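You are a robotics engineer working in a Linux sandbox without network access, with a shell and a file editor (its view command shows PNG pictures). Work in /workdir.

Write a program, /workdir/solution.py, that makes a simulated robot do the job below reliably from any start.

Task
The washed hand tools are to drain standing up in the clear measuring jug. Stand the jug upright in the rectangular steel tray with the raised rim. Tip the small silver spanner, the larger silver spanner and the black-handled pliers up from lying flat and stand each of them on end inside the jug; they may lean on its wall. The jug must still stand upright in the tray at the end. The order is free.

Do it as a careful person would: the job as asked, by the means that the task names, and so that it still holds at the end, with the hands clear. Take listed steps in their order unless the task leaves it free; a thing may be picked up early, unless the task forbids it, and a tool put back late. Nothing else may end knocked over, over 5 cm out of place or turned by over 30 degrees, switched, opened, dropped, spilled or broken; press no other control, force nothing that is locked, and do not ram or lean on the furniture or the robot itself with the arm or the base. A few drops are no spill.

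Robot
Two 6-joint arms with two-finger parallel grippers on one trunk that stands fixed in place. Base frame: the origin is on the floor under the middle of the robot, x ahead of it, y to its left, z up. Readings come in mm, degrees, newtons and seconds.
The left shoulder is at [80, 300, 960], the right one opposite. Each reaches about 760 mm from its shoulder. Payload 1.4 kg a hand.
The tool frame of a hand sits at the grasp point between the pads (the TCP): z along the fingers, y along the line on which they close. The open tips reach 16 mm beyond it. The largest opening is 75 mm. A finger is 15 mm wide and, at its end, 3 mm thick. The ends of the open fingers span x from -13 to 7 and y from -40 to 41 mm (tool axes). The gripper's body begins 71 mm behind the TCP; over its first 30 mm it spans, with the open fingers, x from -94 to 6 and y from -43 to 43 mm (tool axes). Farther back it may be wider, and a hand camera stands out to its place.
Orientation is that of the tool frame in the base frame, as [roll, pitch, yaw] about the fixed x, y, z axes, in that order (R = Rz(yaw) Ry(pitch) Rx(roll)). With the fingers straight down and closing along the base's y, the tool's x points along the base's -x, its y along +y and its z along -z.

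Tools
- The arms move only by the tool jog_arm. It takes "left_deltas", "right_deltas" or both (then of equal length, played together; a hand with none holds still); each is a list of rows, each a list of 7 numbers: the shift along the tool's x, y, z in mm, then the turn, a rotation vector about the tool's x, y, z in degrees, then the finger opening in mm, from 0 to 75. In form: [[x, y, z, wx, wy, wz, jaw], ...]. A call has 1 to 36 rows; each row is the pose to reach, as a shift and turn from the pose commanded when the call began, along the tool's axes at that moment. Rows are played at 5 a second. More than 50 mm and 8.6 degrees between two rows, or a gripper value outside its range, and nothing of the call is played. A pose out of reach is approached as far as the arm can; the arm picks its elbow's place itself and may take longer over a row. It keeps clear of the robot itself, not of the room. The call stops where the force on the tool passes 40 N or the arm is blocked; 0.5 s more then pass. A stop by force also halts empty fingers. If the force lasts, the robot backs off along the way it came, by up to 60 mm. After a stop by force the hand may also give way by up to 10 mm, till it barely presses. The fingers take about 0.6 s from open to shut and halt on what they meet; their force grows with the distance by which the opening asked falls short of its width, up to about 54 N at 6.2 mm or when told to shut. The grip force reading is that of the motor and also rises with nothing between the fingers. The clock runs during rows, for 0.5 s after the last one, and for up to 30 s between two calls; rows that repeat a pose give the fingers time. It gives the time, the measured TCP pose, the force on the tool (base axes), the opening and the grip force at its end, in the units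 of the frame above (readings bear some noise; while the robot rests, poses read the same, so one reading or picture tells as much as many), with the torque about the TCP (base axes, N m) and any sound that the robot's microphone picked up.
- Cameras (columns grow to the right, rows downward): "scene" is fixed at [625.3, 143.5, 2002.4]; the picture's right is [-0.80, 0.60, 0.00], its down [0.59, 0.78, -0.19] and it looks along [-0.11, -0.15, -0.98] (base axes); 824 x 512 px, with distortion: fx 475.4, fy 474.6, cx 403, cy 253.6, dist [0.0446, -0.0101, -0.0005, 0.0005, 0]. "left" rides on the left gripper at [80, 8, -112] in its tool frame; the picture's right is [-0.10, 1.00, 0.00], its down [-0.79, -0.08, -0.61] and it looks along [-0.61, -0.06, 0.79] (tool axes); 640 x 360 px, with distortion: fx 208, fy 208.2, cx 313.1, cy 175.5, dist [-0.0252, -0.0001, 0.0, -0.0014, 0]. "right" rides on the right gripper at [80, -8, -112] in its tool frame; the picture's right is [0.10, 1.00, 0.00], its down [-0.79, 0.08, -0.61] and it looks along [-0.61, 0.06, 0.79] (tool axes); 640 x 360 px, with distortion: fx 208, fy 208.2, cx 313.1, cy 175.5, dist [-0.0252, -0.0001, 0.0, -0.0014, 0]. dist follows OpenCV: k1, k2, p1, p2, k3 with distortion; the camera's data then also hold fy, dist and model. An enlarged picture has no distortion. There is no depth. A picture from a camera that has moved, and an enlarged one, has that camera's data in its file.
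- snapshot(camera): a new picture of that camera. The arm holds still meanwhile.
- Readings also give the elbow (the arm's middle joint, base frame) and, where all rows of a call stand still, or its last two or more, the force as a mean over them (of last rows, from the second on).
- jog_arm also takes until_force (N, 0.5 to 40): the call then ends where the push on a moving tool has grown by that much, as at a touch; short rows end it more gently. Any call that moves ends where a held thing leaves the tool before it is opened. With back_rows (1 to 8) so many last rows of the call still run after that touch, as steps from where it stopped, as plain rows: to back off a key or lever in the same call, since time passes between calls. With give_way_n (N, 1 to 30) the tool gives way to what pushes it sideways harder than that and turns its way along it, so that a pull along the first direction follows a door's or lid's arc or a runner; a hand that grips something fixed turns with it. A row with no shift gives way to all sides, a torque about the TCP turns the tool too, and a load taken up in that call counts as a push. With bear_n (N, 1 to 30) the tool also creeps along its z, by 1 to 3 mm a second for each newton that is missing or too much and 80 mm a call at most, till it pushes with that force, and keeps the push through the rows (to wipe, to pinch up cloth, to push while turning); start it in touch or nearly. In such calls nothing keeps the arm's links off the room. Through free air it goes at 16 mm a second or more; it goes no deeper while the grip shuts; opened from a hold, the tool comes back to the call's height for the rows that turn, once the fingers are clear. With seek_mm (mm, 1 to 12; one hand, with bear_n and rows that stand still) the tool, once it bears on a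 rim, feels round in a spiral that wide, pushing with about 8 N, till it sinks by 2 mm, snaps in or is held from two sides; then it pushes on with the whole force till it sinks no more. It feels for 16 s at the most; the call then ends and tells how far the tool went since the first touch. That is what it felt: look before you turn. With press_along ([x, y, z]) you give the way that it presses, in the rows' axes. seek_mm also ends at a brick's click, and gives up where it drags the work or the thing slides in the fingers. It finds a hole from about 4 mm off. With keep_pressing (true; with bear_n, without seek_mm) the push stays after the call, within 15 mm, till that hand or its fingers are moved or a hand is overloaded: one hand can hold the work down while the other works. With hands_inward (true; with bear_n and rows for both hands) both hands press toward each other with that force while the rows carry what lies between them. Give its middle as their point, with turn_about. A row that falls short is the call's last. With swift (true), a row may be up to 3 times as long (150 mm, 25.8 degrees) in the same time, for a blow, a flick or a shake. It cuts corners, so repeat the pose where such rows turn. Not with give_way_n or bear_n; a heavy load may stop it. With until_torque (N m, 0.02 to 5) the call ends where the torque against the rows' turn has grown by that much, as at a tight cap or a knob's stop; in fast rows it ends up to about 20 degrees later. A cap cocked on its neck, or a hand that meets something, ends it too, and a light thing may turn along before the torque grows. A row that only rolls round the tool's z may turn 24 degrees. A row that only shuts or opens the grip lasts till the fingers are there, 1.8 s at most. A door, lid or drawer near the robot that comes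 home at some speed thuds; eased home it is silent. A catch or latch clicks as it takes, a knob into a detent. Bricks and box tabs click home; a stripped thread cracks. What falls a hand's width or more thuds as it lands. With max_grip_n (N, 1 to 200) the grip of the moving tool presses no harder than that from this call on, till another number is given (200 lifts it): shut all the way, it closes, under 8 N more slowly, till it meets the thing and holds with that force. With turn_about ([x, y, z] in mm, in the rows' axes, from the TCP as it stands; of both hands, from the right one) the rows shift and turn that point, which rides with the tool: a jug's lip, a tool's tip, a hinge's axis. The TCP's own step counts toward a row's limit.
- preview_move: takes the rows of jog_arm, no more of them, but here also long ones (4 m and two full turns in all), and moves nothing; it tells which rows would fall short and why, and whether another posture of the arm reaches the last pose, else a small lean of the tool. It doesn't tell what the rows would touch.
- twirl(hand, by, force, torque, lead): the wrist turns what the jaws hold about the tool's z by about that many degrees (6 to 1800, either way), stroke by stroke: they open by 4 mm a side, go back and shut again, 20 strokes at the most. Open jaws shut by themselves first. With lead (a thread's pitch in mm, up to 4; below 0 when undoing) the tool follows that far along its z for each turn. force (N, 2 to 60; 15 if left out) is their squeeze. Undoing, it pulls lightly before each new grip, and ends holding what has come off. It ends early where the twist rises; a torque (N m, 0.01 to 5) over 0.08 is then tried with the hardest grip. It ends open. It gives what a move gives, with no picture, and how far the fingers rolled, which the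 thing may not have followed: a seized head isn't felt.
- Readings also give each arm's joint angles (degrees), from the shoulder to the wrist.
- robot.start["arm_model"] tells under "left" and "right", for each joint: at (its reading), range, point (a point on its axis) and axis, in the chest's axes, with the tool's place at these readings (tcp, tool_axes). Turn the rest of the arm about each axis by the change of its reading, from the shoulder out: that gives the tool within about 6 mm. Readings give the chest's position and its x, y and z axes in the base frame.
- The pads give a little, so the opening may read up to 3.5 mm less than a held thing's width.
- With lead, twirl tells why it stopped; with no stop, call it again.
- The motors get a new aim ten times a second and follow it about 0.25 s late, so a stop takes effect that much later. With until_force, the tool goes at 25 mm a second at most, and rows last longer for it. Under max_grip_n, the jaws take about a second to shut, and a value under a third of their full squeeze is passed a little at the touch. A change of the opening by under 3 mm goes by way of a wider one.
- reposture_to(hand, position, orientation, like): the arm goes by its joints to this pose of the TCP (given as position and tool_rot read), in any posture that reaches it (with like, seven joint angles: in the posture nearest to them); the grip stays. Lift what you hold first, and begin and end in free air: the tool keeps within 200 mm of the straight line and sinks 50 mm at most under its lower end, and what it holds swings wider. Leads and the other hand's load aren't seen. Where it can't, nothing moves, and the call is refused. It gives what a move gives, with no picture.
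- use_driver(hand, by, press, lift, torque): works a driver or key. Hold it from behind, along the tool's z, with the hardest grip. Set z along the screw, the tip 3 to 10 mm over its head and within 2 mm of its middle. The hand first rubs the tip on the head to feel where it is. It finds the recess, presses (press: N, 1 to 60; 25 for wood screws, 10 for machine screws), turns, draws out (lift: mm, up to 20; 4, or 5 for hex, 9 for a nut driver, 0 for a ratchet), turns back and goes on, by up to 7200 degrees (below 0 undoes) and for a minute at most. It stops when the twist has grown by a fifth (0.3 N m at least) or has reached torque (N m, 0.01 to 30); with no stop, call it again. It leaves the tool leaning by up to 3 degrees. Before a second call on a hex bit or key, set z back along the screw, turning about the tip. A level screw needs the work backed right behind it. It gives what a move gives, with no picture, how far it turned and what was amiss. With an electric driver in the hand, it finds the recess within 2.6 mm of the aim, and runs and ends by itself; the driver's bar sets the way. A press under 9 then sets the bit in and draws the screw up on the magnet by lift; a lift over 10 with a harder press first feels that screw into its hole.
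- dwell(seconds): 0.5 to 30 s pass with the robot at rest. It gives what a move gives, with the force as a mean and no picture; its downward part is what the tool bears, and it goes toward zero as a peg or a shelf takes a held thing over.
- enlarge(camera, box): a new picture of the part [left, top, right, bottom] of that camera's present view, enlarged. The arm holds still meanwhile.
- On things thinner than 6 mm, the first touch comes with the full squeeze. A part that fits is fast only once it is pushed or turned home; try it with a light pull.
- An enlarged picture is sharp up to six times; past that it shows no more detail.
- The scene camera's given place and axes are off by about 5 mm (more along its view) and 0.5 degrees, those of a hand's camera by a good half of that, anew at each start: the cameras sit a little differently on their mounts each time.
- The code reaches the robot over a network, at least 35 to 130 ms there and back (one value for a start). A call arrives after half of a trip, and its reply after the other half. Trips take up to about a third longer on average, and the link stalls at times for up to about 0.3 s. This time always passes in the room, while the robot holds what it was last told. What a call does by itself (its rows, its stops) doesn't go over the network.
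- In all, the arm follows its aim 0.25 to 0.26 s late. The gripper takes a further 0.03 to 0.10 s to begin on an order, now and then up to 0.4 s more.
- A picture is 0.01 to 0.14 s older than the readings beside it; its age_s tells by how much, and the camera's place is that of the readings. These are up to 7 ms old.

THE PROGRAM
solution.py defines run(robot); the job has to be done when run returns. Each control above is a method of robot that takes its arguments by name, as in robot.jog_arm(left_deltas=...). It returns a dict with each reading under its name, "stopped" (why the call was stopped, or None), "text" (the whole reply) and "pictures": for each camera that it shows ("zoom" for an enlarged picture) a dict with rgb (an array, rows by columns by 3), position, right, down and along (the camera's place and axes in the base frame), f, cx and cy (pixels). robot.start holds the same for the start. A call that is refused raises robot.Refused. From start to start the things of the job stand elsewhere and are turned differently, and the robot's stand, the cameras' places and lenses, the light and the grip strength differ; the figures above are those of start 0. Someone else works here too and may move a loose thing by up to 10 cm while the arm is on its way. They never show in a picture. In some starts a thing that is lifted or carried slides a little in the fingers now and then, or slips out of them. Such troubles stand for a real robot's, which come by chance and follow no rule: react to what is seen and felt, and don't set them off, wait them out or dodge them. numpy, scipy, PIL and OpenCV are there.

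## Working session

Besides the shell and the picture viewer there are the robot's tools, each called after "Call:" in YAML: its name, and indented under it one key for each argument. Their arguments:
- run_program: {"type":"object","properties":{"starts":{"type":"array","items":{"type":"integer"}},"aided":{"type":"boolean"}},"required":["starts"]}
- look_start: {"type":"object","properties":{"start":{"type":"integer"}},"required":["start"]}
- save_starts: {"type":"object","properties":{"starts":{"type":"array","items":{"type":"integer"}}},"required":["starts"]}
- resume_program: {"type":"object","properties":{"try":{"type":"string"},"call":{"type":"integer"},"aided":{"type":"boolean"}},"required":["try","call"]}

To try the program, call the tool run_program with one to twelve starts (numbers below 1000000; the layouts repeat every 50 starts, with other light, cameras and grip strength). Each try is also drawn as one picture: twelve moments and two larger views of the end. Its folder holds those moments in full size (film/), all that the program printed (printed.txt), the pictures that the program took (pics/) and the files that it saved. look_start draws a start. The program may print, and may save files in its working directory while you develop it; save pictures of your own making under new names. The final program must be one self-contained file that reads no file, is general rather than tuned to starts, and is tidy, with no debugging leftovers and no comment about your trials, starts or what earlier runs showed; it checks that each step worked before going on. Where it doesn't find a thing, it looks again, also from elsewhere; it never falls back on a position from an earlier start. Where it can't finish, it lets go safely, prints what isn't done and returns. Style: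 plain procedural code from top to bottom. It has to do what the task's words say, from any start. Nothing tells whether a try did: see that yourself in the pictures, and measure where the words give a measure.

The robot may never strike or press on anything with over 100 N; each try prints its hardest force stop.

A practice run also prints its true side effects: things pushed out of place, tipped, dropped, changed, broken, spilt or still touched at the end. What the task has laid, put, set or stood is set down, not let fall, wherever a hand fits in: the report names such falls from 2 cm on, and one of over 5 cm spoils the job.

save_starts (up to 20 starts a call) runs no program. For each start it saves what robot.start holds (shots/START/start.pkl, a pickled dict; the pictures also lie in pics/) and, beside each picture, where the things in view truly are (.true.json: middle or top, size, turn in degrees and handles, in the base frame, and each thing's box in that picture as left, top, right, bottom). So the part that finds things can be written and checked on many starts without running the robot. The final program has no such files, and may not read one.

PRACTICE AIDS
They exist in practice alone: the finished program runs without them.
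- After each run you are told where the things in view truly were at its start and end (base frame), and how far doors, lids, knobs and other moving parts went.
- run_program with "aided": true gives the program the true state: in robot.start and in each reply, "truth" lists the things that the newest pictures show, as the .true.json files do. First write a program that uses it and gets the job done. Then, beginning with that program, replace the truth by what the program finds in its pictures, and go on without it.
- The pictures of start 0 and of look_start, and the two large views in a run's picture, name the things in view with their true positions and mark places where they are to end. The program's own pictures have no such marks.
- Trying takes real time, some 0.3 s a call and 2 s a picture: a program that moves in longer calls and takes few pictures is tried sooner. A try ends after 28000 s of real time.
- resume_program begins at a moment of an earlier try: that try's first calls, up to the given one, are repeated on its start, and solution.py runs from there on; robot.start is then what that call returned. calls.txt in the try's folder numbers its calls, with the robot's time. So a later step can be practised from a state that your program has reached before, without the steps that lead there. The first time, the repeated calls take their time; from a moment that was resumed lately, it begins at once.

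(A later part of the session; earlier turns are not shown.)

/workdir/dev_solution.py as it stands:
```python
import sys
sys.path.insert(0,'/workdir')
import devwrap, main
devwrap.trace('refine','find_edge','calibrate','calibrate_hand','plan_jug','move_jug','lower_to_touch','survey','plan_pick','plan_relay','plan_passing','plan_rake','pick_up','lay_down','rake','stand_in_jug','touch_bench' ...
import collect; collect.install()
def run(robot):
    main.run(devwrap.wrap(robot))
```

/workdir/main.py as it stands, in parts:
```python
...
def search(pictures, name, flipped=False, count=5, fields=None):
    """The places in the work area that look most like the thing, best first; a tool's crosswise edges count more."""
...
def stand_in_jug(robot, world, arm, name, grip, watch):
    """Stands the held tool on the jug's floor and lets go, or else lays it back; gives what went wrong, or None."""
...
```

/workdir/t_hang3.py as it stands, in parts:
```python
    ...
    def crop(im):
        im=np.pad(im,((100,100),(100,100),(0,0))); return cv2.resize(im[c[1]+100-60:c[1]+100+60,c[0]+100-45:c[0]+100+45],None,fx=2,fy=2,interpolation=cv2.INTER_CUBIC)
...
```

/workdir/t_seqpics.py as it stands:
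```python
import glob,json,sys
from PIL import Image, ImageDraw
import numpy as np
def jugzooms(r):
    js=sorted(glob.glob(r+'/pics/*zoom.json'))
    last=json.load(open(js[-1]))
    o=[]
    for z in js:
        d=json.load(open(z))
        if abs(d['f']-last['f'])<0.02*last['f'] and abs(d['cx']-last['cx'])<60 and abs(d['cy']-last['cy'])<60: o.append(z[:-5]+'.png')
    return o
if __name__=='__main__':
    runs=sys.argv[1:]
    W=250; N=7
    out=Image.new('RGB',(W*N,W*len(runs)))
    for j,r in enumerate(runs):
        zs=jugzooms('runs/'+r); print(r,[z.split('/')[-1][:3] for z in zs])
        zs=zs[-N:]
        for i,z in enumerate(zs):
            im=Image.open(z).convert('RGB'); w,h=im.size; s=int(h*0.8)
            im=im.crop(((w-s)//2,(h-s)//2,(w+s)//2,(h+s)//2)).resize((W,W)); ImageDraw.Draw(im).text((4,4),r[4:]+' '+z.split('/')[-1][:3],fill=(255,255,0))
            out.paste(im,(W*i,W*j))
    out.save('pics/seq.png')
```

View /workdir/pics/seq.png

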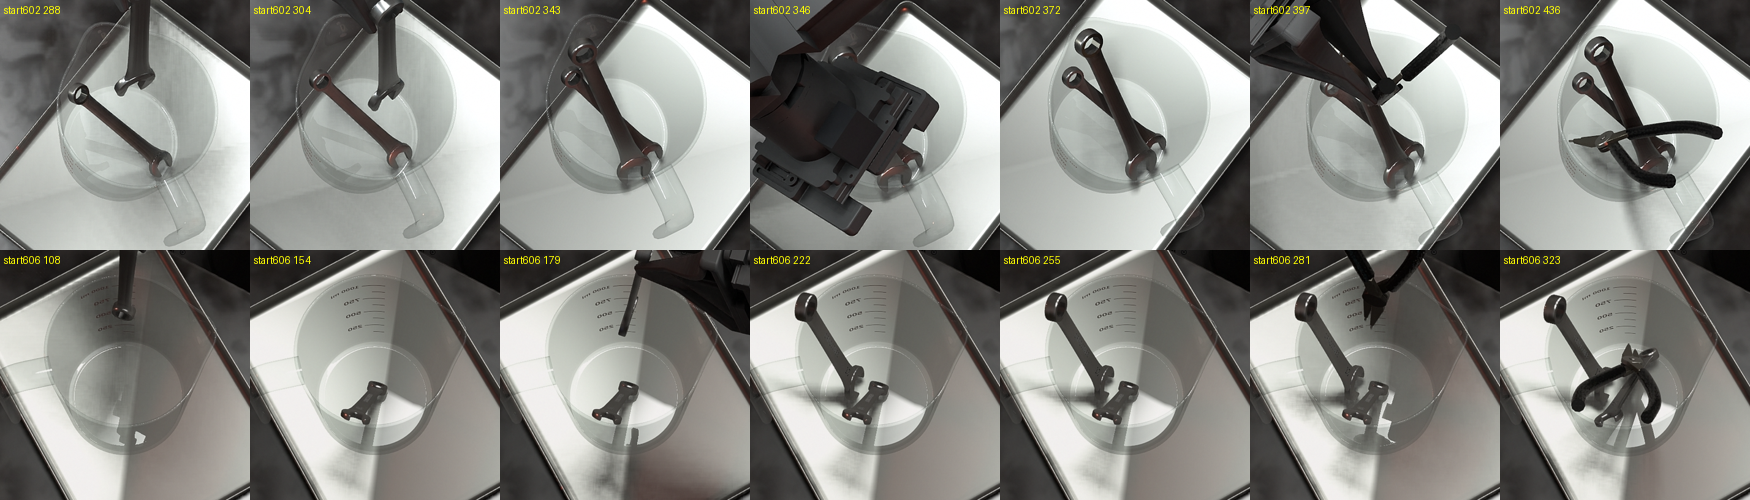

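```bash
cd /workdir && python t_tilts.py 040 043 045 046 049 050 053 054 055 056 058 | python -c "
import sys,re
n=0
for l in sys.stdin:
    parts=l.split(' | ')
    ts=[re.search(r'\[(.*?)\]',p) for p in parts]
    if not ts[0]: continue
    n+=1
    who=''.join(re.search(r'\w:(\w)',p)[1] for p in parts)
    print(l.split()[0],who,' | '.join(t[1] for t in ts if t))
print(n)
"; sed -n '/^def tool_points/,/^def open_space/p' main.py
```

```text
040_73 slp 75 - - | 75 58 - | 75 62 56
040_74 slp 78 - - | 78 64 - | 77 75 57
040_75 slp 77 - - | 77 64 - | 76 64 60
040_76 lp - 73 - | - 73 58
040_77 slp 79 - - | 79 63 - | 80 63 60
040_78 slp 72 - - | 72 62 - | 72 56 59
043_200 slp 77 - - | 77 64 - | 77 64 59
043_201 slp 72 - - | 72 76 - | 72 75 58
043_202 slp 75 - - | 72 69 - | 52 69 58
043_204 slp 75 - - | 75 63 - | 75 58 58
043_205 slp 79 - - | 79 75 - | 79 75 73
043_208 slp 79 - - | 79 64 - | 79 65 58
043_209 slp 81 - - | 56 58 - | 49 61 60
043_214 slp 70 - - | 70 75 - | 70 75 58
043_216 slp 76 - - | 76 73 - | 76 73 59
043_217 slp 75 - - | 75 64 - | 75 64 59
043_218 slp 75 - - | 75 75 - | 75 75 74
045_202 slp 77 - - | 76 67 - | 52 63 58
045_209 slp 80 - - | 80 64 - | 80 68 58
045_252 slp 76 - - | 76 65 - | 76 66 60
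045_259 slp 76 - - | 76 66 - | 76 67 59
045_32 slp 74 - - | 74 63 - | 74 62 59
045_33 sl 47 - - | 47 77 -
046_12 slp 48 - - | 51 81 - | 46 77 58
046_133 slp 77 - - | 77 62 - | 77 60 59
046_33 slp 76 - - | 76 76 - | 76 75 73
046_62 slp 79 - - | 80 66 - | 80 64 87
046_83 slp 76 - - | 76 64 - | 76 56 60
049_12 slp 74 - - | 74 65 - | 74 67 58
049_302 slp 80 - - | 79 66 - | 80 66 60
049_305 slp 77 - - | 77 73 - | 77 73 58
049_311 slp 73 - - | 73 63 - | 72 58 60
049_318 lp - 74 - | - 70 57
049_322 slp 75 - - | 75 65 - | 75 65 60
049_326 slp 67 - - | 85 74 - | 66 73 58
049_331 slp 75 - - | 75 65 - | 75 68 69
050_318 slp 71 - - | 71 74 - | 70 74 58
050_368 slp 71 - - | 71 75 - | 71 75 58
050_407 slp 72 - - | 72 75 - | 70 75 68
050_424 slp 49 - - | 47 75 - | 44 75 57
050_430 slp 75 - - | 75 64 - | 75 65 59
050_434 slp 74 - - | 74 77 - | 74 77 71
054_35 slp 78 - - | 69 76 - | 53 75 63
054_37 slp 67 - - | 67 58 - | 67 56 61
054_38 slp 74 - - | 74 78 - | 77 76 72
058_35 slp 76 - - | 76 55 - | 76 59 60
058_36 slp 74 - - | 76 73 - | 76 71 69
058_8 slp 75 - - | 75 63 - | 75 66 58
058_86 slp 53 - - | 52 80 - | 52 80 63
058_87 slp 72 - - | 72 64 - | 72 84 60
058_88 slp 74 - - | 74 65 - | 74 66 71
058_89 slp 72 - - | 72 75 - | 72 75 58
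058_9 slp 74 - - | 74 63 - | 74 59 60
53
def tool_points(name, thing):
    return shape_of(name, thing["flipped"])[0][::3]


def tool_distance(points, name, thing, pose):
    return cKDTree(tool_points(name, thing)).query(apply(inverse(pose), points), distance_upper_bound=80)[0].min() - 3


def clearance(world, points, names):
    """The least distance between these points and the named things."""
    things, least = world["things"], 999.0
    for name in names:
        if name in TOOLS and name in things:
            least = min(least, tool_distance(points, name, things[name], on_bench(things[name]["place"])))
        elif name in world["standing"] and "jug" in things:
            thing = world["standing"][name]
            pose = chain(on_bench(things["jug"]["place"]), thing["pose"])
            least = min(least, tool_distance(points, name, thing, pose))
        elif name in things:
            least = min(least, (jug_distance if name == "jug" else tray_distance)(points, things[name]["place"]).min())
    return least


def wrist_room(world, arm, pose):
    """The least distance between the jug, with its tools, and the wrist's motor, which juts out square to the hand."""
    wrist = apply(pose, -TCP)
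    out = unit(np.cross(pose[1][:, 2], np.cross(UP, wrist - arm_base(arm["hand"]))))
    return clearance(world, wrist + np.outer((0, 20, 40, 62, 85), out), ["jug", *world["standing"]]) - 31


def all_but(*names):
    return [name for name in OUTLINES if name not in names]


def open_space(world, points, floor, names):
```

```bash
cd /workdir && cat t_foot.py; python t_foot.py 40 | tail -60; cat exp_peek.py
```

```text
import sys,glob,re,numpy as np
# foot of the small spanner in the jug after release, relative to the true jug, in the frame of its lean
rows=[]
for f in sorted(glob.glob('runs/0*/log.txt')):
    if int(f[5:8])<int(sys.argv[1]): continue
    L=open(f).read().split('\n')
    for i,l in enumerate(L):
        if l.startswith('stand_in_jug(') and 'small' in l[:30] and '-> None' in l:
            top=[x for x in L[max(0,i-60):i] if 'snapshot' in x and 'small[' in x]
            aft=next((x for x in L[i:] if 'enlarge' in x and 'small[' in x and 'jug[' in x),None)
            if not aft or not top: continue
            P=lambda x,n: list(map(float,re.search(n+r'\[(-?\d+),(-?\d+),(\d+)\]y(-?\d+)t(\d+)',x).groups()))
            s,j,t=P(aft,'small'),P(aft,'jug'),P(top[-1],'small')
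            jc=np.array(j[:2])-14*np.array([np.cos(np.radians(j[3])),np.sin(np.radians(j[3]))])
            u=np.array([np.cos(np.radians(s[3])),np.sin(np.radians(s[3]))]); c=np.array(s[:2])-jc
            if u@c<0: u=-u
            lean=abs(s[4]-90); foot=c-u*71*np.sin(np.radians(lean))
            g=re.search(r'grip\((a\d+) b\d+ \[ *(-?\d+)',l)
            turn=(s[3]-t[3]+90)%180-90
            print(f[5:-8].ljust(14),g[1],g[2].rjust(3),f'lean {lean:.0f} z {s[2]:.0f} d {foot@u:5.1f} e {foot@[-u[1],u[0]]:5.1f} turned {turn:4.0f} vs spout {(np.degrees(np.arctan2(u[1],u[0]))-j[3])%360-180:.0f}')
040_start73    a30  48 lean 15 z 977 d  17.0 e  -6.2 turned   -3 vs spout -34
040_start74    a30 -52 lean 12 z 977 d  24.3 e  -1.5 turned    7 vs spout -25
040_start75    a30  48 lean 13 z 977 d  20.3 e  -2.7 turned  -11 vs spout 169
040_start77    a30  48 lean 11 z 978 d  27.1 e  -3.4 turned    4 vs spout -96
040_start78    a24 -50 lean 18 z 976 d   9.1 e  -0.6 turned    2 vs spout -64
043_start200   a30 -52 lean 13 z 977 d  17.9 e   8.2 turned  -30 vs spout 109
043_start201   a30  48 lean 18 z 976 d   9.6 e   7.3 turned  -14 vs spout -73
043_start202   a24 -66 lean 15 z 976 d  13.6 e   5.3 turned  -25 vs spout -168
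043_start204   a24  46 lean 15 z 977 d  16.2 e   4.1 turned  -34 vs spout 177
043_start205   a30 -52 lean 11 z 977 d  25.1 e  -1.5 turned   -3 vs spout -60
043_start208   a24 -50 lean 11 z 978 d  24.0 e  -8.1 turned    9 vs spout -67
043_start209   a12 -63 lean 9 z 978 d  22.7 e -24.5 turned   61 vs spout -127
043_start214   a30  48 lean 20 z 975 d   4.4 e   8.8 turned  -20 vs spout -142
043_start216   a30 -52 lean 14 z 976 d  15.7 e   8.7 turned  -23 vs spout -94
043_start217   a24 -50 lean 15 z 976 d  14.7 e  -3.2 turned   -4 vs spout -100
043_start218   a30  48 lean 15 z 977 d  14.9 e   9.0 turned  -30 vs spout 144
045_start202   a24 -66 lean 13 z 976 d  15.4 e   8.0 turned  -28 vs spout -173
045_start209   a12 -63 lean 10 z 978 d  27.1 e   0.1 turned   -9 vs spout -161
045_start252   a24 -66 lean 14 z 977 d  16.3 e   1.6 turned  -15 vs spout -166
045_start259   a12 -63 lean 14 z 977 d  17.2 e   2.8 turned   -5 vs spout -171
045_start32    a18 -49 lean 16 z 976 d  13.1 e  -1.9 turned    3 vs spout 167
045_start33    a30 -52 lean 43 z 960 d -45.4 e   0.8 turned   25 vs spout 134
046_start12    a30  48 lean 42 z 959 d -39.5 e   1.8 turned  -36 vs spout -6
046_start133   a30 -52 lean 13 z 976 d  15.0 e  11.4 turned  -41 vs spout -99
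046_start33    a30 -52 lean 14 z 977 d  17.4 e   5.0 turned  -19 vs spout -89
046_start62    a30  48 lean 11 z 978 d  23.4 e -12.8 turned    9 vs spout -157
046_start83    a30 -52 lean 14 z 977 d  18.2 e   2.0 turned  -19 vs spout -86
049_start12    a30  48 lean 16 z 977 d  13.8 e  -4.6 turned    1 vs spout -143
049_start302   a24 -50 lean 10 z 977 d  22.9 e  -0.7 turned  -26 vs spout -157
049_start305   a30 -52 lean 13 z 977 d  20.8 e   1.6 turned    8 vs spout -53
049_start311   a24 -50 lean 17 z 976 d   9.9 e  -1.8 turned   -5 vs spout -121
049_start322   a30 -52 lean 15 z 976 d  15.2 e  -5.8 turned  -11 vs spout 103
049_start326   a12  62 lean 23 z 974 d  -2.6 e  -5.4 turned  -41 vs spout -81
049_start331   a30 -52 lean 15 z 977 d  15.6 e  -4.5 turned  -12 vs spout -163
050_start318   a30  48 lean 19 z 976 d   5.6 e   6.7 turned  -25 vs spout 147
050_start368   a30  48 lean 19 z 976 d   5.4 e   8.1 turned  -19 vs spout 145
050_start407   a24 -50 lean 18 z 976 d   8.7 e  -1.8 turned    7 vs spout 152
050_start424   a18 -49 lean 41 z 961 d -41.4 e   5.3 turned   37 vs spout -22
050_start430   a30  48 lean 15 z 977 d  15.4 e   2.5 turned  -18 vs spout -153
050_start434   a24 -50 lean 16 z 976 d  14.1 e  -1.3 turned   -9 vs spout -65
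051_start407   a24 -50 lean 18 z 976 d   7.7 e  -2.0 turned   11 vs spout 153
051_start411   a24 -50 lean 18 z 976 d   9.1 e  -0.4 turned   -8 vs spout -117
051_start424   a24 -50 lean 16 z 976 d  16.9 e   1.8 turned   16 vs spout -22
054_start35    a30  48 lean 12 z 978 d  22.0 e  -2.7 turned   -4 vs spout -155
054_start37    a30  48 lean 23 z 974 d  -2.4 e  -5.7 turned    8 vs spout -127
054_start38    a30  48 lean 16 z 977 d  12.7 e   7.2 turned  -14 vs spout 119
058_start35    a30  48 lean 14 z 977 d  18.5 e  -5.0 turned    9 vs spout -147
058_start36    a30  48 lean 16 z 977 d  13.9 e  -3.7 turned  -12 vs spout -140
058_start8     a24 -50 lean 15 z 977 d  15.7 e  -6.6 turned   -5 vs spout -67
058_start86    a30  48 lean 37 z 959 d -36.7 e  -2.1 turned  -35 vs spout 7
058_start87    a30  48 lean 18 z 976 d   8.7 e   0.9 turned   -7 vs spout -134
058_start88    a24 -50 lean 16 z 976 d  14.0 e   1.2 turned    0 vs spout 106
058_start89    a30  48 lean 18 z 976 d   8.4 e   2.3 turned   -3 vs spout -128
058_start9     a12 -63 lean 16 z 976 d  13.0 e   2.3 turned  -26 vs spout -163
import sys
sys.path.insert(0,'/workdir')
exec(open('/workdir/dev_solution.py').read())
import pickle, numpy as np
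from main import *
S={'n':0}
sj,low,pl=main.stand_in_jug,main.lower_into_jug,main.plan_standing
def sj2(robot,world,arm,name,grip,watch): S.update(world=world,name=name,on=True); r=sj(robot,world,arm,name,grip,watch); S['on']=False; return r
wg=main.watched_grip
def wg2(*a): S['held']=wg(*a); return S['held']
def peek(robot,arm,tag):
    p=placed_picture(robot,arm); T=devwrap.truth(robot.last); w=S['world']
    if 'jug' not in T or S['name'].split()[0] not in T: zoom_on(robot,w,'jug',w['things']['jug']['place']); T={**devwrap.truth(robot.last),**T}
    S['n']+=1
    pickle.dump(dict(tag=tag,picture={k:v for k,v in p.items() if k!='edges'},hand=hand_pose(arm),held=S['held'],name=S['name'],things={k:dict(v) for k,v in w['things'].items()},standing=list(w['standing']),truth=T),open(f"peek{S['n']}.pkl",'wb'))
def low2(robot,arm,path):
    peek(robot,arm,'top'); ok=True
    for i,pose in enumerate(path[1:-1]):
        ok=follow(robot,arm,[pose],8) and lag(arm)[2]<13
        if not ok: break
        if i in (len(path)-9,len(path)-4): peek(robot,arm,'mid' if i==len(path)-9 else 'low')
    if ok:
        move(robot, arm, shifted(path[-1], 10 * UP - lag(arm) * [1, 1, 0]), 6)
        lower_to_touch(robot, arm, path[-1][0][2] - 30, 7)
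        peek(robot,arm,'end')
    return hand_pose(arm)[0][2] - path[-1][0][2]
main.stand_in_jug,main.lower_into_jug,main.watched_grip=sj2,low2,wg2
main.not_done=lambda world: [] if len(world['standing'])>=1 else ['x']
```

```bash
cd /workdir && cat > t_knock.py <<'E'
import sys,glob,re,numpy as np
def P(x,n):
    m=re.search(n+r'\[(-?\d+),(-?\d+),(\d+)\]y(-?\d+)t(\d+)',x); return list(map(float,m.groups())) if m else None
wrap=lambda a:(a+180)%360-180
def axis(j): return np.array(j[:2])-14*np.array([np.cos(np.radians(j[3])),np.sin(np.radians(j[3]))])
def direction(s,j,half=71):
    u=np.array([np.cos(np.radians(s[3])),np.sin(np.radians(s[3]))]); c=np.array(s[:2])-axis(j)
    if u@c<0: u=-u
    return np.degrees(np.arctan2(u[1],u[0]))
for f in sorted(glob.glob('runs/0*/log.txt')):
    if int(f[5:8])<int(sys.argv[1]): continue
    L=open(f).read().split('\n'); st=[]
    for i,l in enumerate(L):
        if l.startswith('stand_in_jug(') and '-> None' in l:
            who=l.split()[1][:5]
            top=[x for x in L[max(0,i-70):i] if ('snapshot' in x or 'enlarge' in x) and who in x]
            aft=next((x for x in L[i:i+60] if 'enlarge' in x and 'small[' in x and 'jug[' in x),None)
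            if aft and top: st.append((who,top[-1],aft))
    if not st or st[0][0]!='small': continue
    s0,j0=P(st[0][2],'small'),P(st[0][2],'jug'); t=P(st[0][1],'small')
    h=t[3] if abs(wrap(t[3]-10))<90 else t[3]+180
    out=f"{f[5:-8].replace('start',''):8s} h{wrap(h):4.0f} spout{wrap(h-j0[3]-180):5.0f} lean{abs(s0[4]-90):3.0f}"
    prev=(s0,j0)
    for who,top,aft in st[1:]:
        s,j=P(aft,'small'),P(aft,'jug'); t=P(top,'large' if who=='large' else 'pliers')
        hh=t[3] if abs(wrap(t[3]-0))<90 else t[3]+180
        d=np.linalg.norm(np.array(s[:2])-axis(j)-np.array(prev[0][:2])+axis(prev[1]))
        out+=f" | {who[0]} rel{wrap(hh-direction(*prev)):5.0f} jug{np.linalg.norm(axis(j)-axis(prev[1])):3.0f} moved{d:3.0f} lean{abs(s[4]-90):3.0f}"
        prev=(s,j)
    print(out)
E
python t_knock.py 27 | awk '{print}' | cut -c1-125; sed -n '/^def jug_distance/,/^def tray_distance/p' main.py; sed -n '/^def plan_jug/,/^def carry_jug/p' main.py
```

```text
027_10   h -27 spout  125 lean 41 | l rel  131 jug  0 moved  2 lean 42 | p rel  137 jug  0 moved  0 lean 42
027_112  h -29 spout  173 lean 23 | l rel  -58 jug  0 moved  7 lean 12 | p rel   11 jug  1 moved  2 lean 12
027_50   h -21 spout  128 lean 25 | l rel  -67 jug  3 moved  1 lean 25 | p rel  -48 jug  1 moved  1 lean 26
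027_53   h -44 spout -124 lean 42 | l rel   35 jug 32 moved  1 lean 42 | p rel  -26 jug  1 moved  2 lean 40
027_55   h -14 spout  -68 lean 18 | l rel   78 jug  0 moved  1 lean 18 | p rel  -10 jug  1 moved  5 lean 21
027_57   h  -9 spout  116 lean 31 | l rel  -69 jug  2 moved 13 lean 43 | p rel   27 jug  1 moved 11 lean 41
028_103  h  26 spout  -55 lean 15 | l rel  -36 jug  1 moved  0 lean 15
028_52   h -33 spout -140 lean  9 | l rel  -37 jug  0 moved  3 lean  8 | p rel   83 jug  0 moved  1 lean  8
028_56   h  17 spout -109 lean 24 | l rel -103 jug  1 moved  1 lean 24 | p rel   12 jug  0 moved  5 lean 23
028_58   h -44 spout  -94 lean 10 | l rel  -15 jug  0 moved  0 lean 10 | p rel  -13 jug  1 moved 41 lean 41
028_59   h  -4 spout -136 lean 10 | l rel  -14 jug  0 moved  1 lean 10 | p rel   59 jug  1 moved  1 lean 10
028_60   h -25 spout  124 lean 11 | l rel  -15 jug  0 moved  1 lean 11 | p rel  -10 jug  0 moved  1 lean 12
028_64   h  15 spout -120 lean 20 | p rel   55 jug  7 moved  9 lean 22
028_69   h -27 spout -174 lean  9 | l rel   21 jug  1 moved  0 lean  9 | p rel  -24 jug 16 moved 10 lean  7
029_103  h  37 spout  -45 lean 16 | l rel  -23 jug  1 moved  1 lean 16 | p rel   33 jug  1 moved  3 lean 18
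029_110  h -30 spout  121 lean 13 | l rel   26 jug  0 moved  5 lean 10 | p rel   32 jug  0 moved  4 lean 12
029_119  h -31 spout  179 lean 11 | l rel   24 jug  0 moved  1 lean 14 | p rel  -27 jug  1 moved  0 lean 14
029_153  h -18 spout  -96 lean 23 | l rel   24 jug  0 moved  1 lean 23 | p rel   12 jug  2 moved  0 lean 23
029_61   h  13 spout  -67 lean 15 | l rel  -35 jug  0 moved  1 lean 15 | p rel  -47 jug  3 moved  1 lean 16
029_63   h  20 spout  123 lean 19 | l rel  -91 jug  1 moved  2 lean 18 | p rel  -72 jug  1 moved  1 lean 18
029_66   h  22 spout  -53 lean 15 | l rel  -80 jug  0 moved  0 lean 14 | p rel   11 jug  1 moved  1 lean 15
029_68   h  21 spout  165 lean 16 | l rel  -94 jug  1 moved  0 lean 16 | p rel   29 jug  0 moved  2 lean 15
032_111  h   8 spout -114 lean 15 | l rel   67 jug  0 moved  0 lean 15 | p rel  -29 jug  1 moved  1 lean 16
032_120  h  26 spout -169 lean 14 | l rel  -58 jug  0 moved  0 lean 14 | p rel   -7 jug  0 moved 15 lean 10
032_20   h  32 spout -161 lean 14 | l rel  -69 jug  0 moved  0 lean 14 | p rel  -30 jug  6 moved  3 lean 15
032_70   h  33 spout -164 lean 15 | l rel  -52 jug  0 moved  0 lean 15 | p rel  -11 jug  6 moved  5 lean 17
032_71   h -25 spout  -82 lean 14 | l rel  -60 jug  0 moved  0 lean 14 | p rel    8 jug  0 moved  3 lean 13
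032_73   h  -7 spout  -81 lean 13 | l rel   59 jug  0 moved  0 lean 13 | p rel  -39 jug  0 moved  1 lean 13
034_27   h  45 spout  -12 lean 16 | l rel  -24 jug  1 moved  1 lean 16 | p rel   10 jug  6 moved  1 lean 16
034_28   h  28 spout  -60 lean 13 | l rel  -66 jug  0 moved  0 lean 13 | p rel   19 jug  9 moved  2 lean 13
034_29   h  -6 spout  -86 lean 10 | l rel  -43 jug  0 moved  0 lean 10 | p rel   55 jug  0 moved  7 lean 11
038_27   h -21 spout  -84 lean 13 | l rel  -45 jug  0 moved  0 lean 13 | p rel    5 jug  4 moved  2 lean 13
038_28   h  30 spout  -57 lean 13 | l rel  -48 jug  0 moved  0 lean 13 | p rel   -1 jug  1 moved 13 lean 12
038_29   h -17 spout -118 lean 11 | l rel  -26 jug  0 moved  0 lean 11 | p rel   56 jug  0 moved  2 lean 10
040_73   h   1 spout  -31 lean 15 | l rel   72 jug  1 moved  0 lean 15 | p rel  -21 jug  1 moved  1 lean 15
040_74   h -37 spout  -32 lean 12 | l rel  -58 jug  1 moved  1 lean 12 | p rel   39 jug  0 moved 11 lean 13
040_75   h  17 spout -180 lean 13 | l rel  -94 jug  0 moved  0 lean 13 | p rel  -28 jug  0 moved  1 lean 14
040_77   h -29 spout -100 lean 11 | l rel  -45 jug  1 moved  2 lean 11 | p rel  -13 jug  1 moved  1 lean 10
040_78   h  20 spout  -66 lean 18 | l rel  -45 jug  0 moved  0 lean 18 | p rel  -30 jug  9 moved  1 lean 18
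043_200  h  -8 spout  139 lean 13 | l rel  -26 jug  1 moved  0 lean 13 | p rel    8 jug  0 moved  0 lean 13
043_201  h  23 spout  -59 lean 18 | l rel   79 jug  0 moved  0 lean 18 | p rel   17 jug  1 moved  1 lean 18
043_202  h -36 spout -143 lean 15 | l rel    4 jug  0 moved 35 lean 18 | p rel  172 jug  1 moved 10 lean 38
043_204  h   8 spout -149 lean 15 | l rel  -53 jug  0 moved  1 lean 15 | p rel   12 jug  1 moved  1 lean 15
043_205  h   6 spout  -57 lean 11 | l rel   72 jug  1 moved  0 lean 11 | p rel  -60 jug  0 moved  1 lean 11
043_208  h -22 spout  -76 lean 11 | l rel  -41 jug  1 moved  1 lean 11 | p rel   10 jug  0 moved  1 lean 11
043_209  h -58 spout  172 lean  9 | l rel  -34 jug  0 moved 43 lean 34 | p rel  -40 jug  0 moved  1 lean 41
043_214  h  22 spout -122 lean 20 | l rel   82 jug  0 moved  1 lean 20 | p rel  -19 jug  1 moved  1 lean 20
043_216  h  20 spout  -71 lean 14 | l rel  -87 jug  0 moved  0 lean 14 | p rel   -7 jug  1 moved  4 lean 14
043_217  h -24 spout  -96 lean 15 | l rel  -44 jug  1 moved  1 lean 15 | p rel    7 jug  0 moved  1 lean 15
043_218  h  28 spout  174 lean 15 | l rel  -80 jug  0 moved  0 lean 15 | p rel  -38 jug  0 moved  0 lean 15
045_202  h -38 spout -145 lean 13 | l rel   61 jug  1 moved  6 lean 14 | p rel   64 jug  1 moved 23 lean 38
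045_209  h -21 spout -152 lean 10 | l rel  -26 jug  1 moved  0 lean 10 | p rel  -20 jug  9 moved  0 lean 10
045_252  h -42 spout -151 lean 14 | l rel  -30 jug  1 moved  1 lean 14 | p rel   21 jug  1 moved  1 lean 14
045_259  h -28 spout -166 lean 14 | l rel  -31 jug  0 moved  0 lean 14 | p rel   10 jug  0 moved  1 lean 14
045_32   h -12 spout  164 lean 16 | l rel  -31 jug  1 moved  1 lean 16 | p rel   33 jug  1 moved  1 lean 16
045_33   h  26 spout  -71 lean 43 | l rel   53 jug  0 moved  0 lean 43
046_12   h   9 spout -150 lean 42 | l rel  162 jug 21 moved  1 lean 39 | p rel -155 jug 37 moved 14 lean 44
046_133  h  33 spout  -58 lean 13 | l rel  -34 jug  0 moved  0 lean 13 | p rel   13 jug  0 moved  0 lean 13
046_33   h  24 spout  -70 lean 14 | l rel  -82 jug  1 moved  1 lean 14 | p rel  -34 jug  0 moved  0 lean 14
046_62   h   1 spout -166 lean 11 | l rel  -64 jug  1 moved  2 lean 10 | p rel  -28 jug  0 moved  1 lean 10
046_83   h  29 spout  -67 lean 14 | l rel  -55 jug  1 moved  1 lean 14 | p rel    5 jug  0 moved  2 lean 14
049_12   h  10 spout -144 lean 16 | l rel  -50 jug  0 moved  2 lean 16 | p rel  -33 jug  1 moved  1 lean 16
049_302  h -24 spout -131 lean 10 | l rel  -30 jug  0 moved  0 lean 11 | p rel  -15 jug  1 moved  1 lean 10
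049_305  h   0 spout  -61 lean 13 | l rel   74 jug  0 moved  0 lean 13 | p rel   -0 jug  1 moved  0 lean 13
049_311  h  12 spout -116 lean 17 | l rel  -63 jug  0 moved  0 lean 17 | p rel   -8 jug  0 moved  2 lean 18
049_322  h -27 spout  114 lean 15 | l rel  -42 jug  1 moved  1 lean 15 | p rel  -16 jug  2 moved  1 lean 15
049_326  h  36 spout  -40 lean 23 | l rel  -35 jug  1 moved  9 lean  5 | p rel -140 jug  0 moved  2 lean 24
049_331  h  -1 spout -151 lean 15 | l rel  -48 jug  1 moved  1 lean 15 | p rel    2 jug  0 moved  1 lean 15
050_318  h  28 spout  172 lean 19 | l rel   85 jug  0 moved  0 lean 19 | p rel  -18 jug  0 moved  0 lean 20
050_368  h  22 spout  164 lean 19 | l rel  -85 jug  0 moved  0 lean 19 | p rel   25 jug  1 moved  5 lean 19
050_407  h  12 spout  145 lean 18 | l rel -104 jug  1 moved  1 lean 18 | p rel   -6 jug  2 moved  6 lean 20
050_424  h -55 spout  -47 lean 41 | l rel  120 jug  1 moved  4 lean 43 | p rel  -15 jug  5 moved  6 lean 46
050_430  h  -7 spout -135 lean 15 | l rel  -50 jug  1 moved  1 lean 15 | p rel    4 jug  1 moved  1 lean 15
050_434  h  32 spout  -56 lean 16 | l rel   67 jug  0 moved  0 lean 16 | p rel    5 jug  1 moved  2 lean 16
051_407  h   9 spout  142 lean 18 | l rel -105 jug  0 moved  0 lean 18 | p rel   39 jug  2 moved  1 lean 18
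051_411  h  15 spout -109 lean 18 | l rel  -41 jug  0 moved  0 lean 18 | p rel  -29 jug  1 moved  9 lean 20
051_424  h -44 spout  -38 lean 16 | l rel  -49 jug  1 moved  1 lean 16 | p rel   61 jug  4 moved  4 lean 16
054_35   h -13 spout -151 lean 12 | l rel  -71 jug  0 moved 38 lean 21 | p rel -141 jug 13 moved  0 lean 37
054_37   h  26 spout -135 lean 23 | l rel  -55 jug  1 moved  1 lean 23 | p rel   -8 jug  1 moved  1 lean 23
054_38   h  23 spout  133 lean 16 | l rel   68 jug  0 moved  1 lean 16 | p rel    9 jug  0 moved 18 lean 13
058_35   h -20 spout -156 lean 14 | l rel  -55 jug  0 moved  0 lean 14 | p rel   23 jug  1 moved  1 lean 14
058_36   h -11 spout -128 lean 16 | l rel  -46 jug  0 moved  2 lean 14 | p rel    6 jug  0 moved  1 lean 14
058_8    h -17 spout  -62 lean 15 | l rel  -31 jug  1 moved  1 lean 15 | p rel   19 jug  1 moved  1 lean 15
058_86   h -24 spout -138 lean 37 | l rel  -75 jug 10 moved  2 lean 38 | p rel  -60 jug  2 moved  1 lean 38
058_87   h  33 spout -127 lean 18 | l rel  -45 jug  0 moved  0 lean 18 | p rel   23 jug  1 moved  0 lean 18
058_88   h  17 spout  106 lean 16 | l rel  -51 jug  0 moved  1 lean 16 | p rel  -91 jug  0 moved  1 lean 16
058_89   h  36 spout -125 lean 18 | l rel -117 jug  0 moved  0 lean 18 | p rel    8 jug  1 moved  0 lean 18
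058_9    h  -1 spout -137 lean 16 | l rel   -9 jug  0 moved  0 lean 16 | p rel  -43 jug  0 moved  1 lean 16
def jug_distance(points, place):
    """Distances from the jug's wall, handle and spout."""
    p = apply(inverse(on_bench(place)), points) - TRAY_FLOOR * UP
    radius = np.interp(p[:, 2], [0, JUG_HEIGHT], [JUG_BASE, JUG_RIM])
    wall = np.hypot(np.hypot(p[:, 0], p[:, 1]) - radius, np.maximum(p[:, 2] - JUG_HEIGHT, 0))
    handle, spout = box_distance(p, (60, -11, 28), (101, 11, 138)), box_distance(p, (-72, -14, 125), (-60, 14, 145))
    return np.minimum.reduce([wall, handle, spout])


def tray_distance(points, place):
def plan_jug(world, arm):
    """The best pinch and place in the tray, or None."""
    start = world["things"]["jug"]["place"]
    plans = [(merit + more, pinch, goal) for merit, pinch in pinches(world, arm)
             for more, goal in settings(world, arm, pinch, start[2])]
    for _, pinch, goal in sorted(plans, key=lambda plan: -plan[0]):
        if all(within_reach(arm, pose, 7) for pose in carry_poses(start, goal, pinch)):
            return pinch, goal
    return None


def carry_jug(robot, world, arm, pinch, goal):
```

```bash
cd /workdir && cat > t_alarm.py <<'E'
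import glob,json,sys,os
from PIL import Image, ImageDraw
from t_seqpics import jugzooms
runs=sys.argv[1:]
W=300; picks=[]
for r in runs:
    allp=sorted(glob.glob('runs/'+r+'/pics/*.png')); num=lambda z:int(z.split('/')[-1][:3]); have={num(z):z for z in allp}
    zs=jugzooms('runs/'+r)
    alone=[z for z in zs if num(z)-1 not in have and num(z)+1 not in have]
    print(r,[num(z) for z in zs],'alone',[num(z) for z in alone])
    for z in alone[:1]:
        i=zs.index(z); picks.append((r,[zs[max(i-1,0)],z,zs[i+1]]))
out=Image.new('RGB',(W*6,W*((len(picks)+1)//2)))
for j,(r,zs) in enumerate(picks):
    for i,z in enumerate(zs):
        im=Image.open(z).convert('RGB'); w,h=im.size; s=h
        im=im.crop(((w-s)//2,(h-s)//2,(w+s)//2,(h+s)//2)).resize((W,W)); ImageDraw.Draw(im).text((4,4),r[4:]+' '+z.split('/')[-1][:3],fill=(255,255,0))
        out.paste(im,(W*(i+3*(j%2)),W*(j//2)))
out.save('pics/seq.png')
E
python t_alarm.py 061_start44 062_start47 063_start600 063_start601 063_start602 063_start605 063_start611
```

```text
061_start44 [85, 113, 116, 164, 189, 212, 216, 240, 283, 310, 345] alone [189]
062_start47 [500] alone []
063_start600 [105, 132, 175, 197, 233, 241, 275, 299, 337] alone []
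063_start601 [96, 126, 164, 200, 224, 227, 270, 302, 305, 332, 375] alone []
063_start602 [86, 113, 158, 194, 220, 237, 260, 264, 288, 304, 343, 346, 372, 397, 436] alone [237, 346]
063_start605 [94, 104, 151, 178, 220, 246, 291, 317, 357] alone []
063_start611 [83, 111, 156, 191, 216, 239, 243, 267, 310, 336, 373] alone [216]
```

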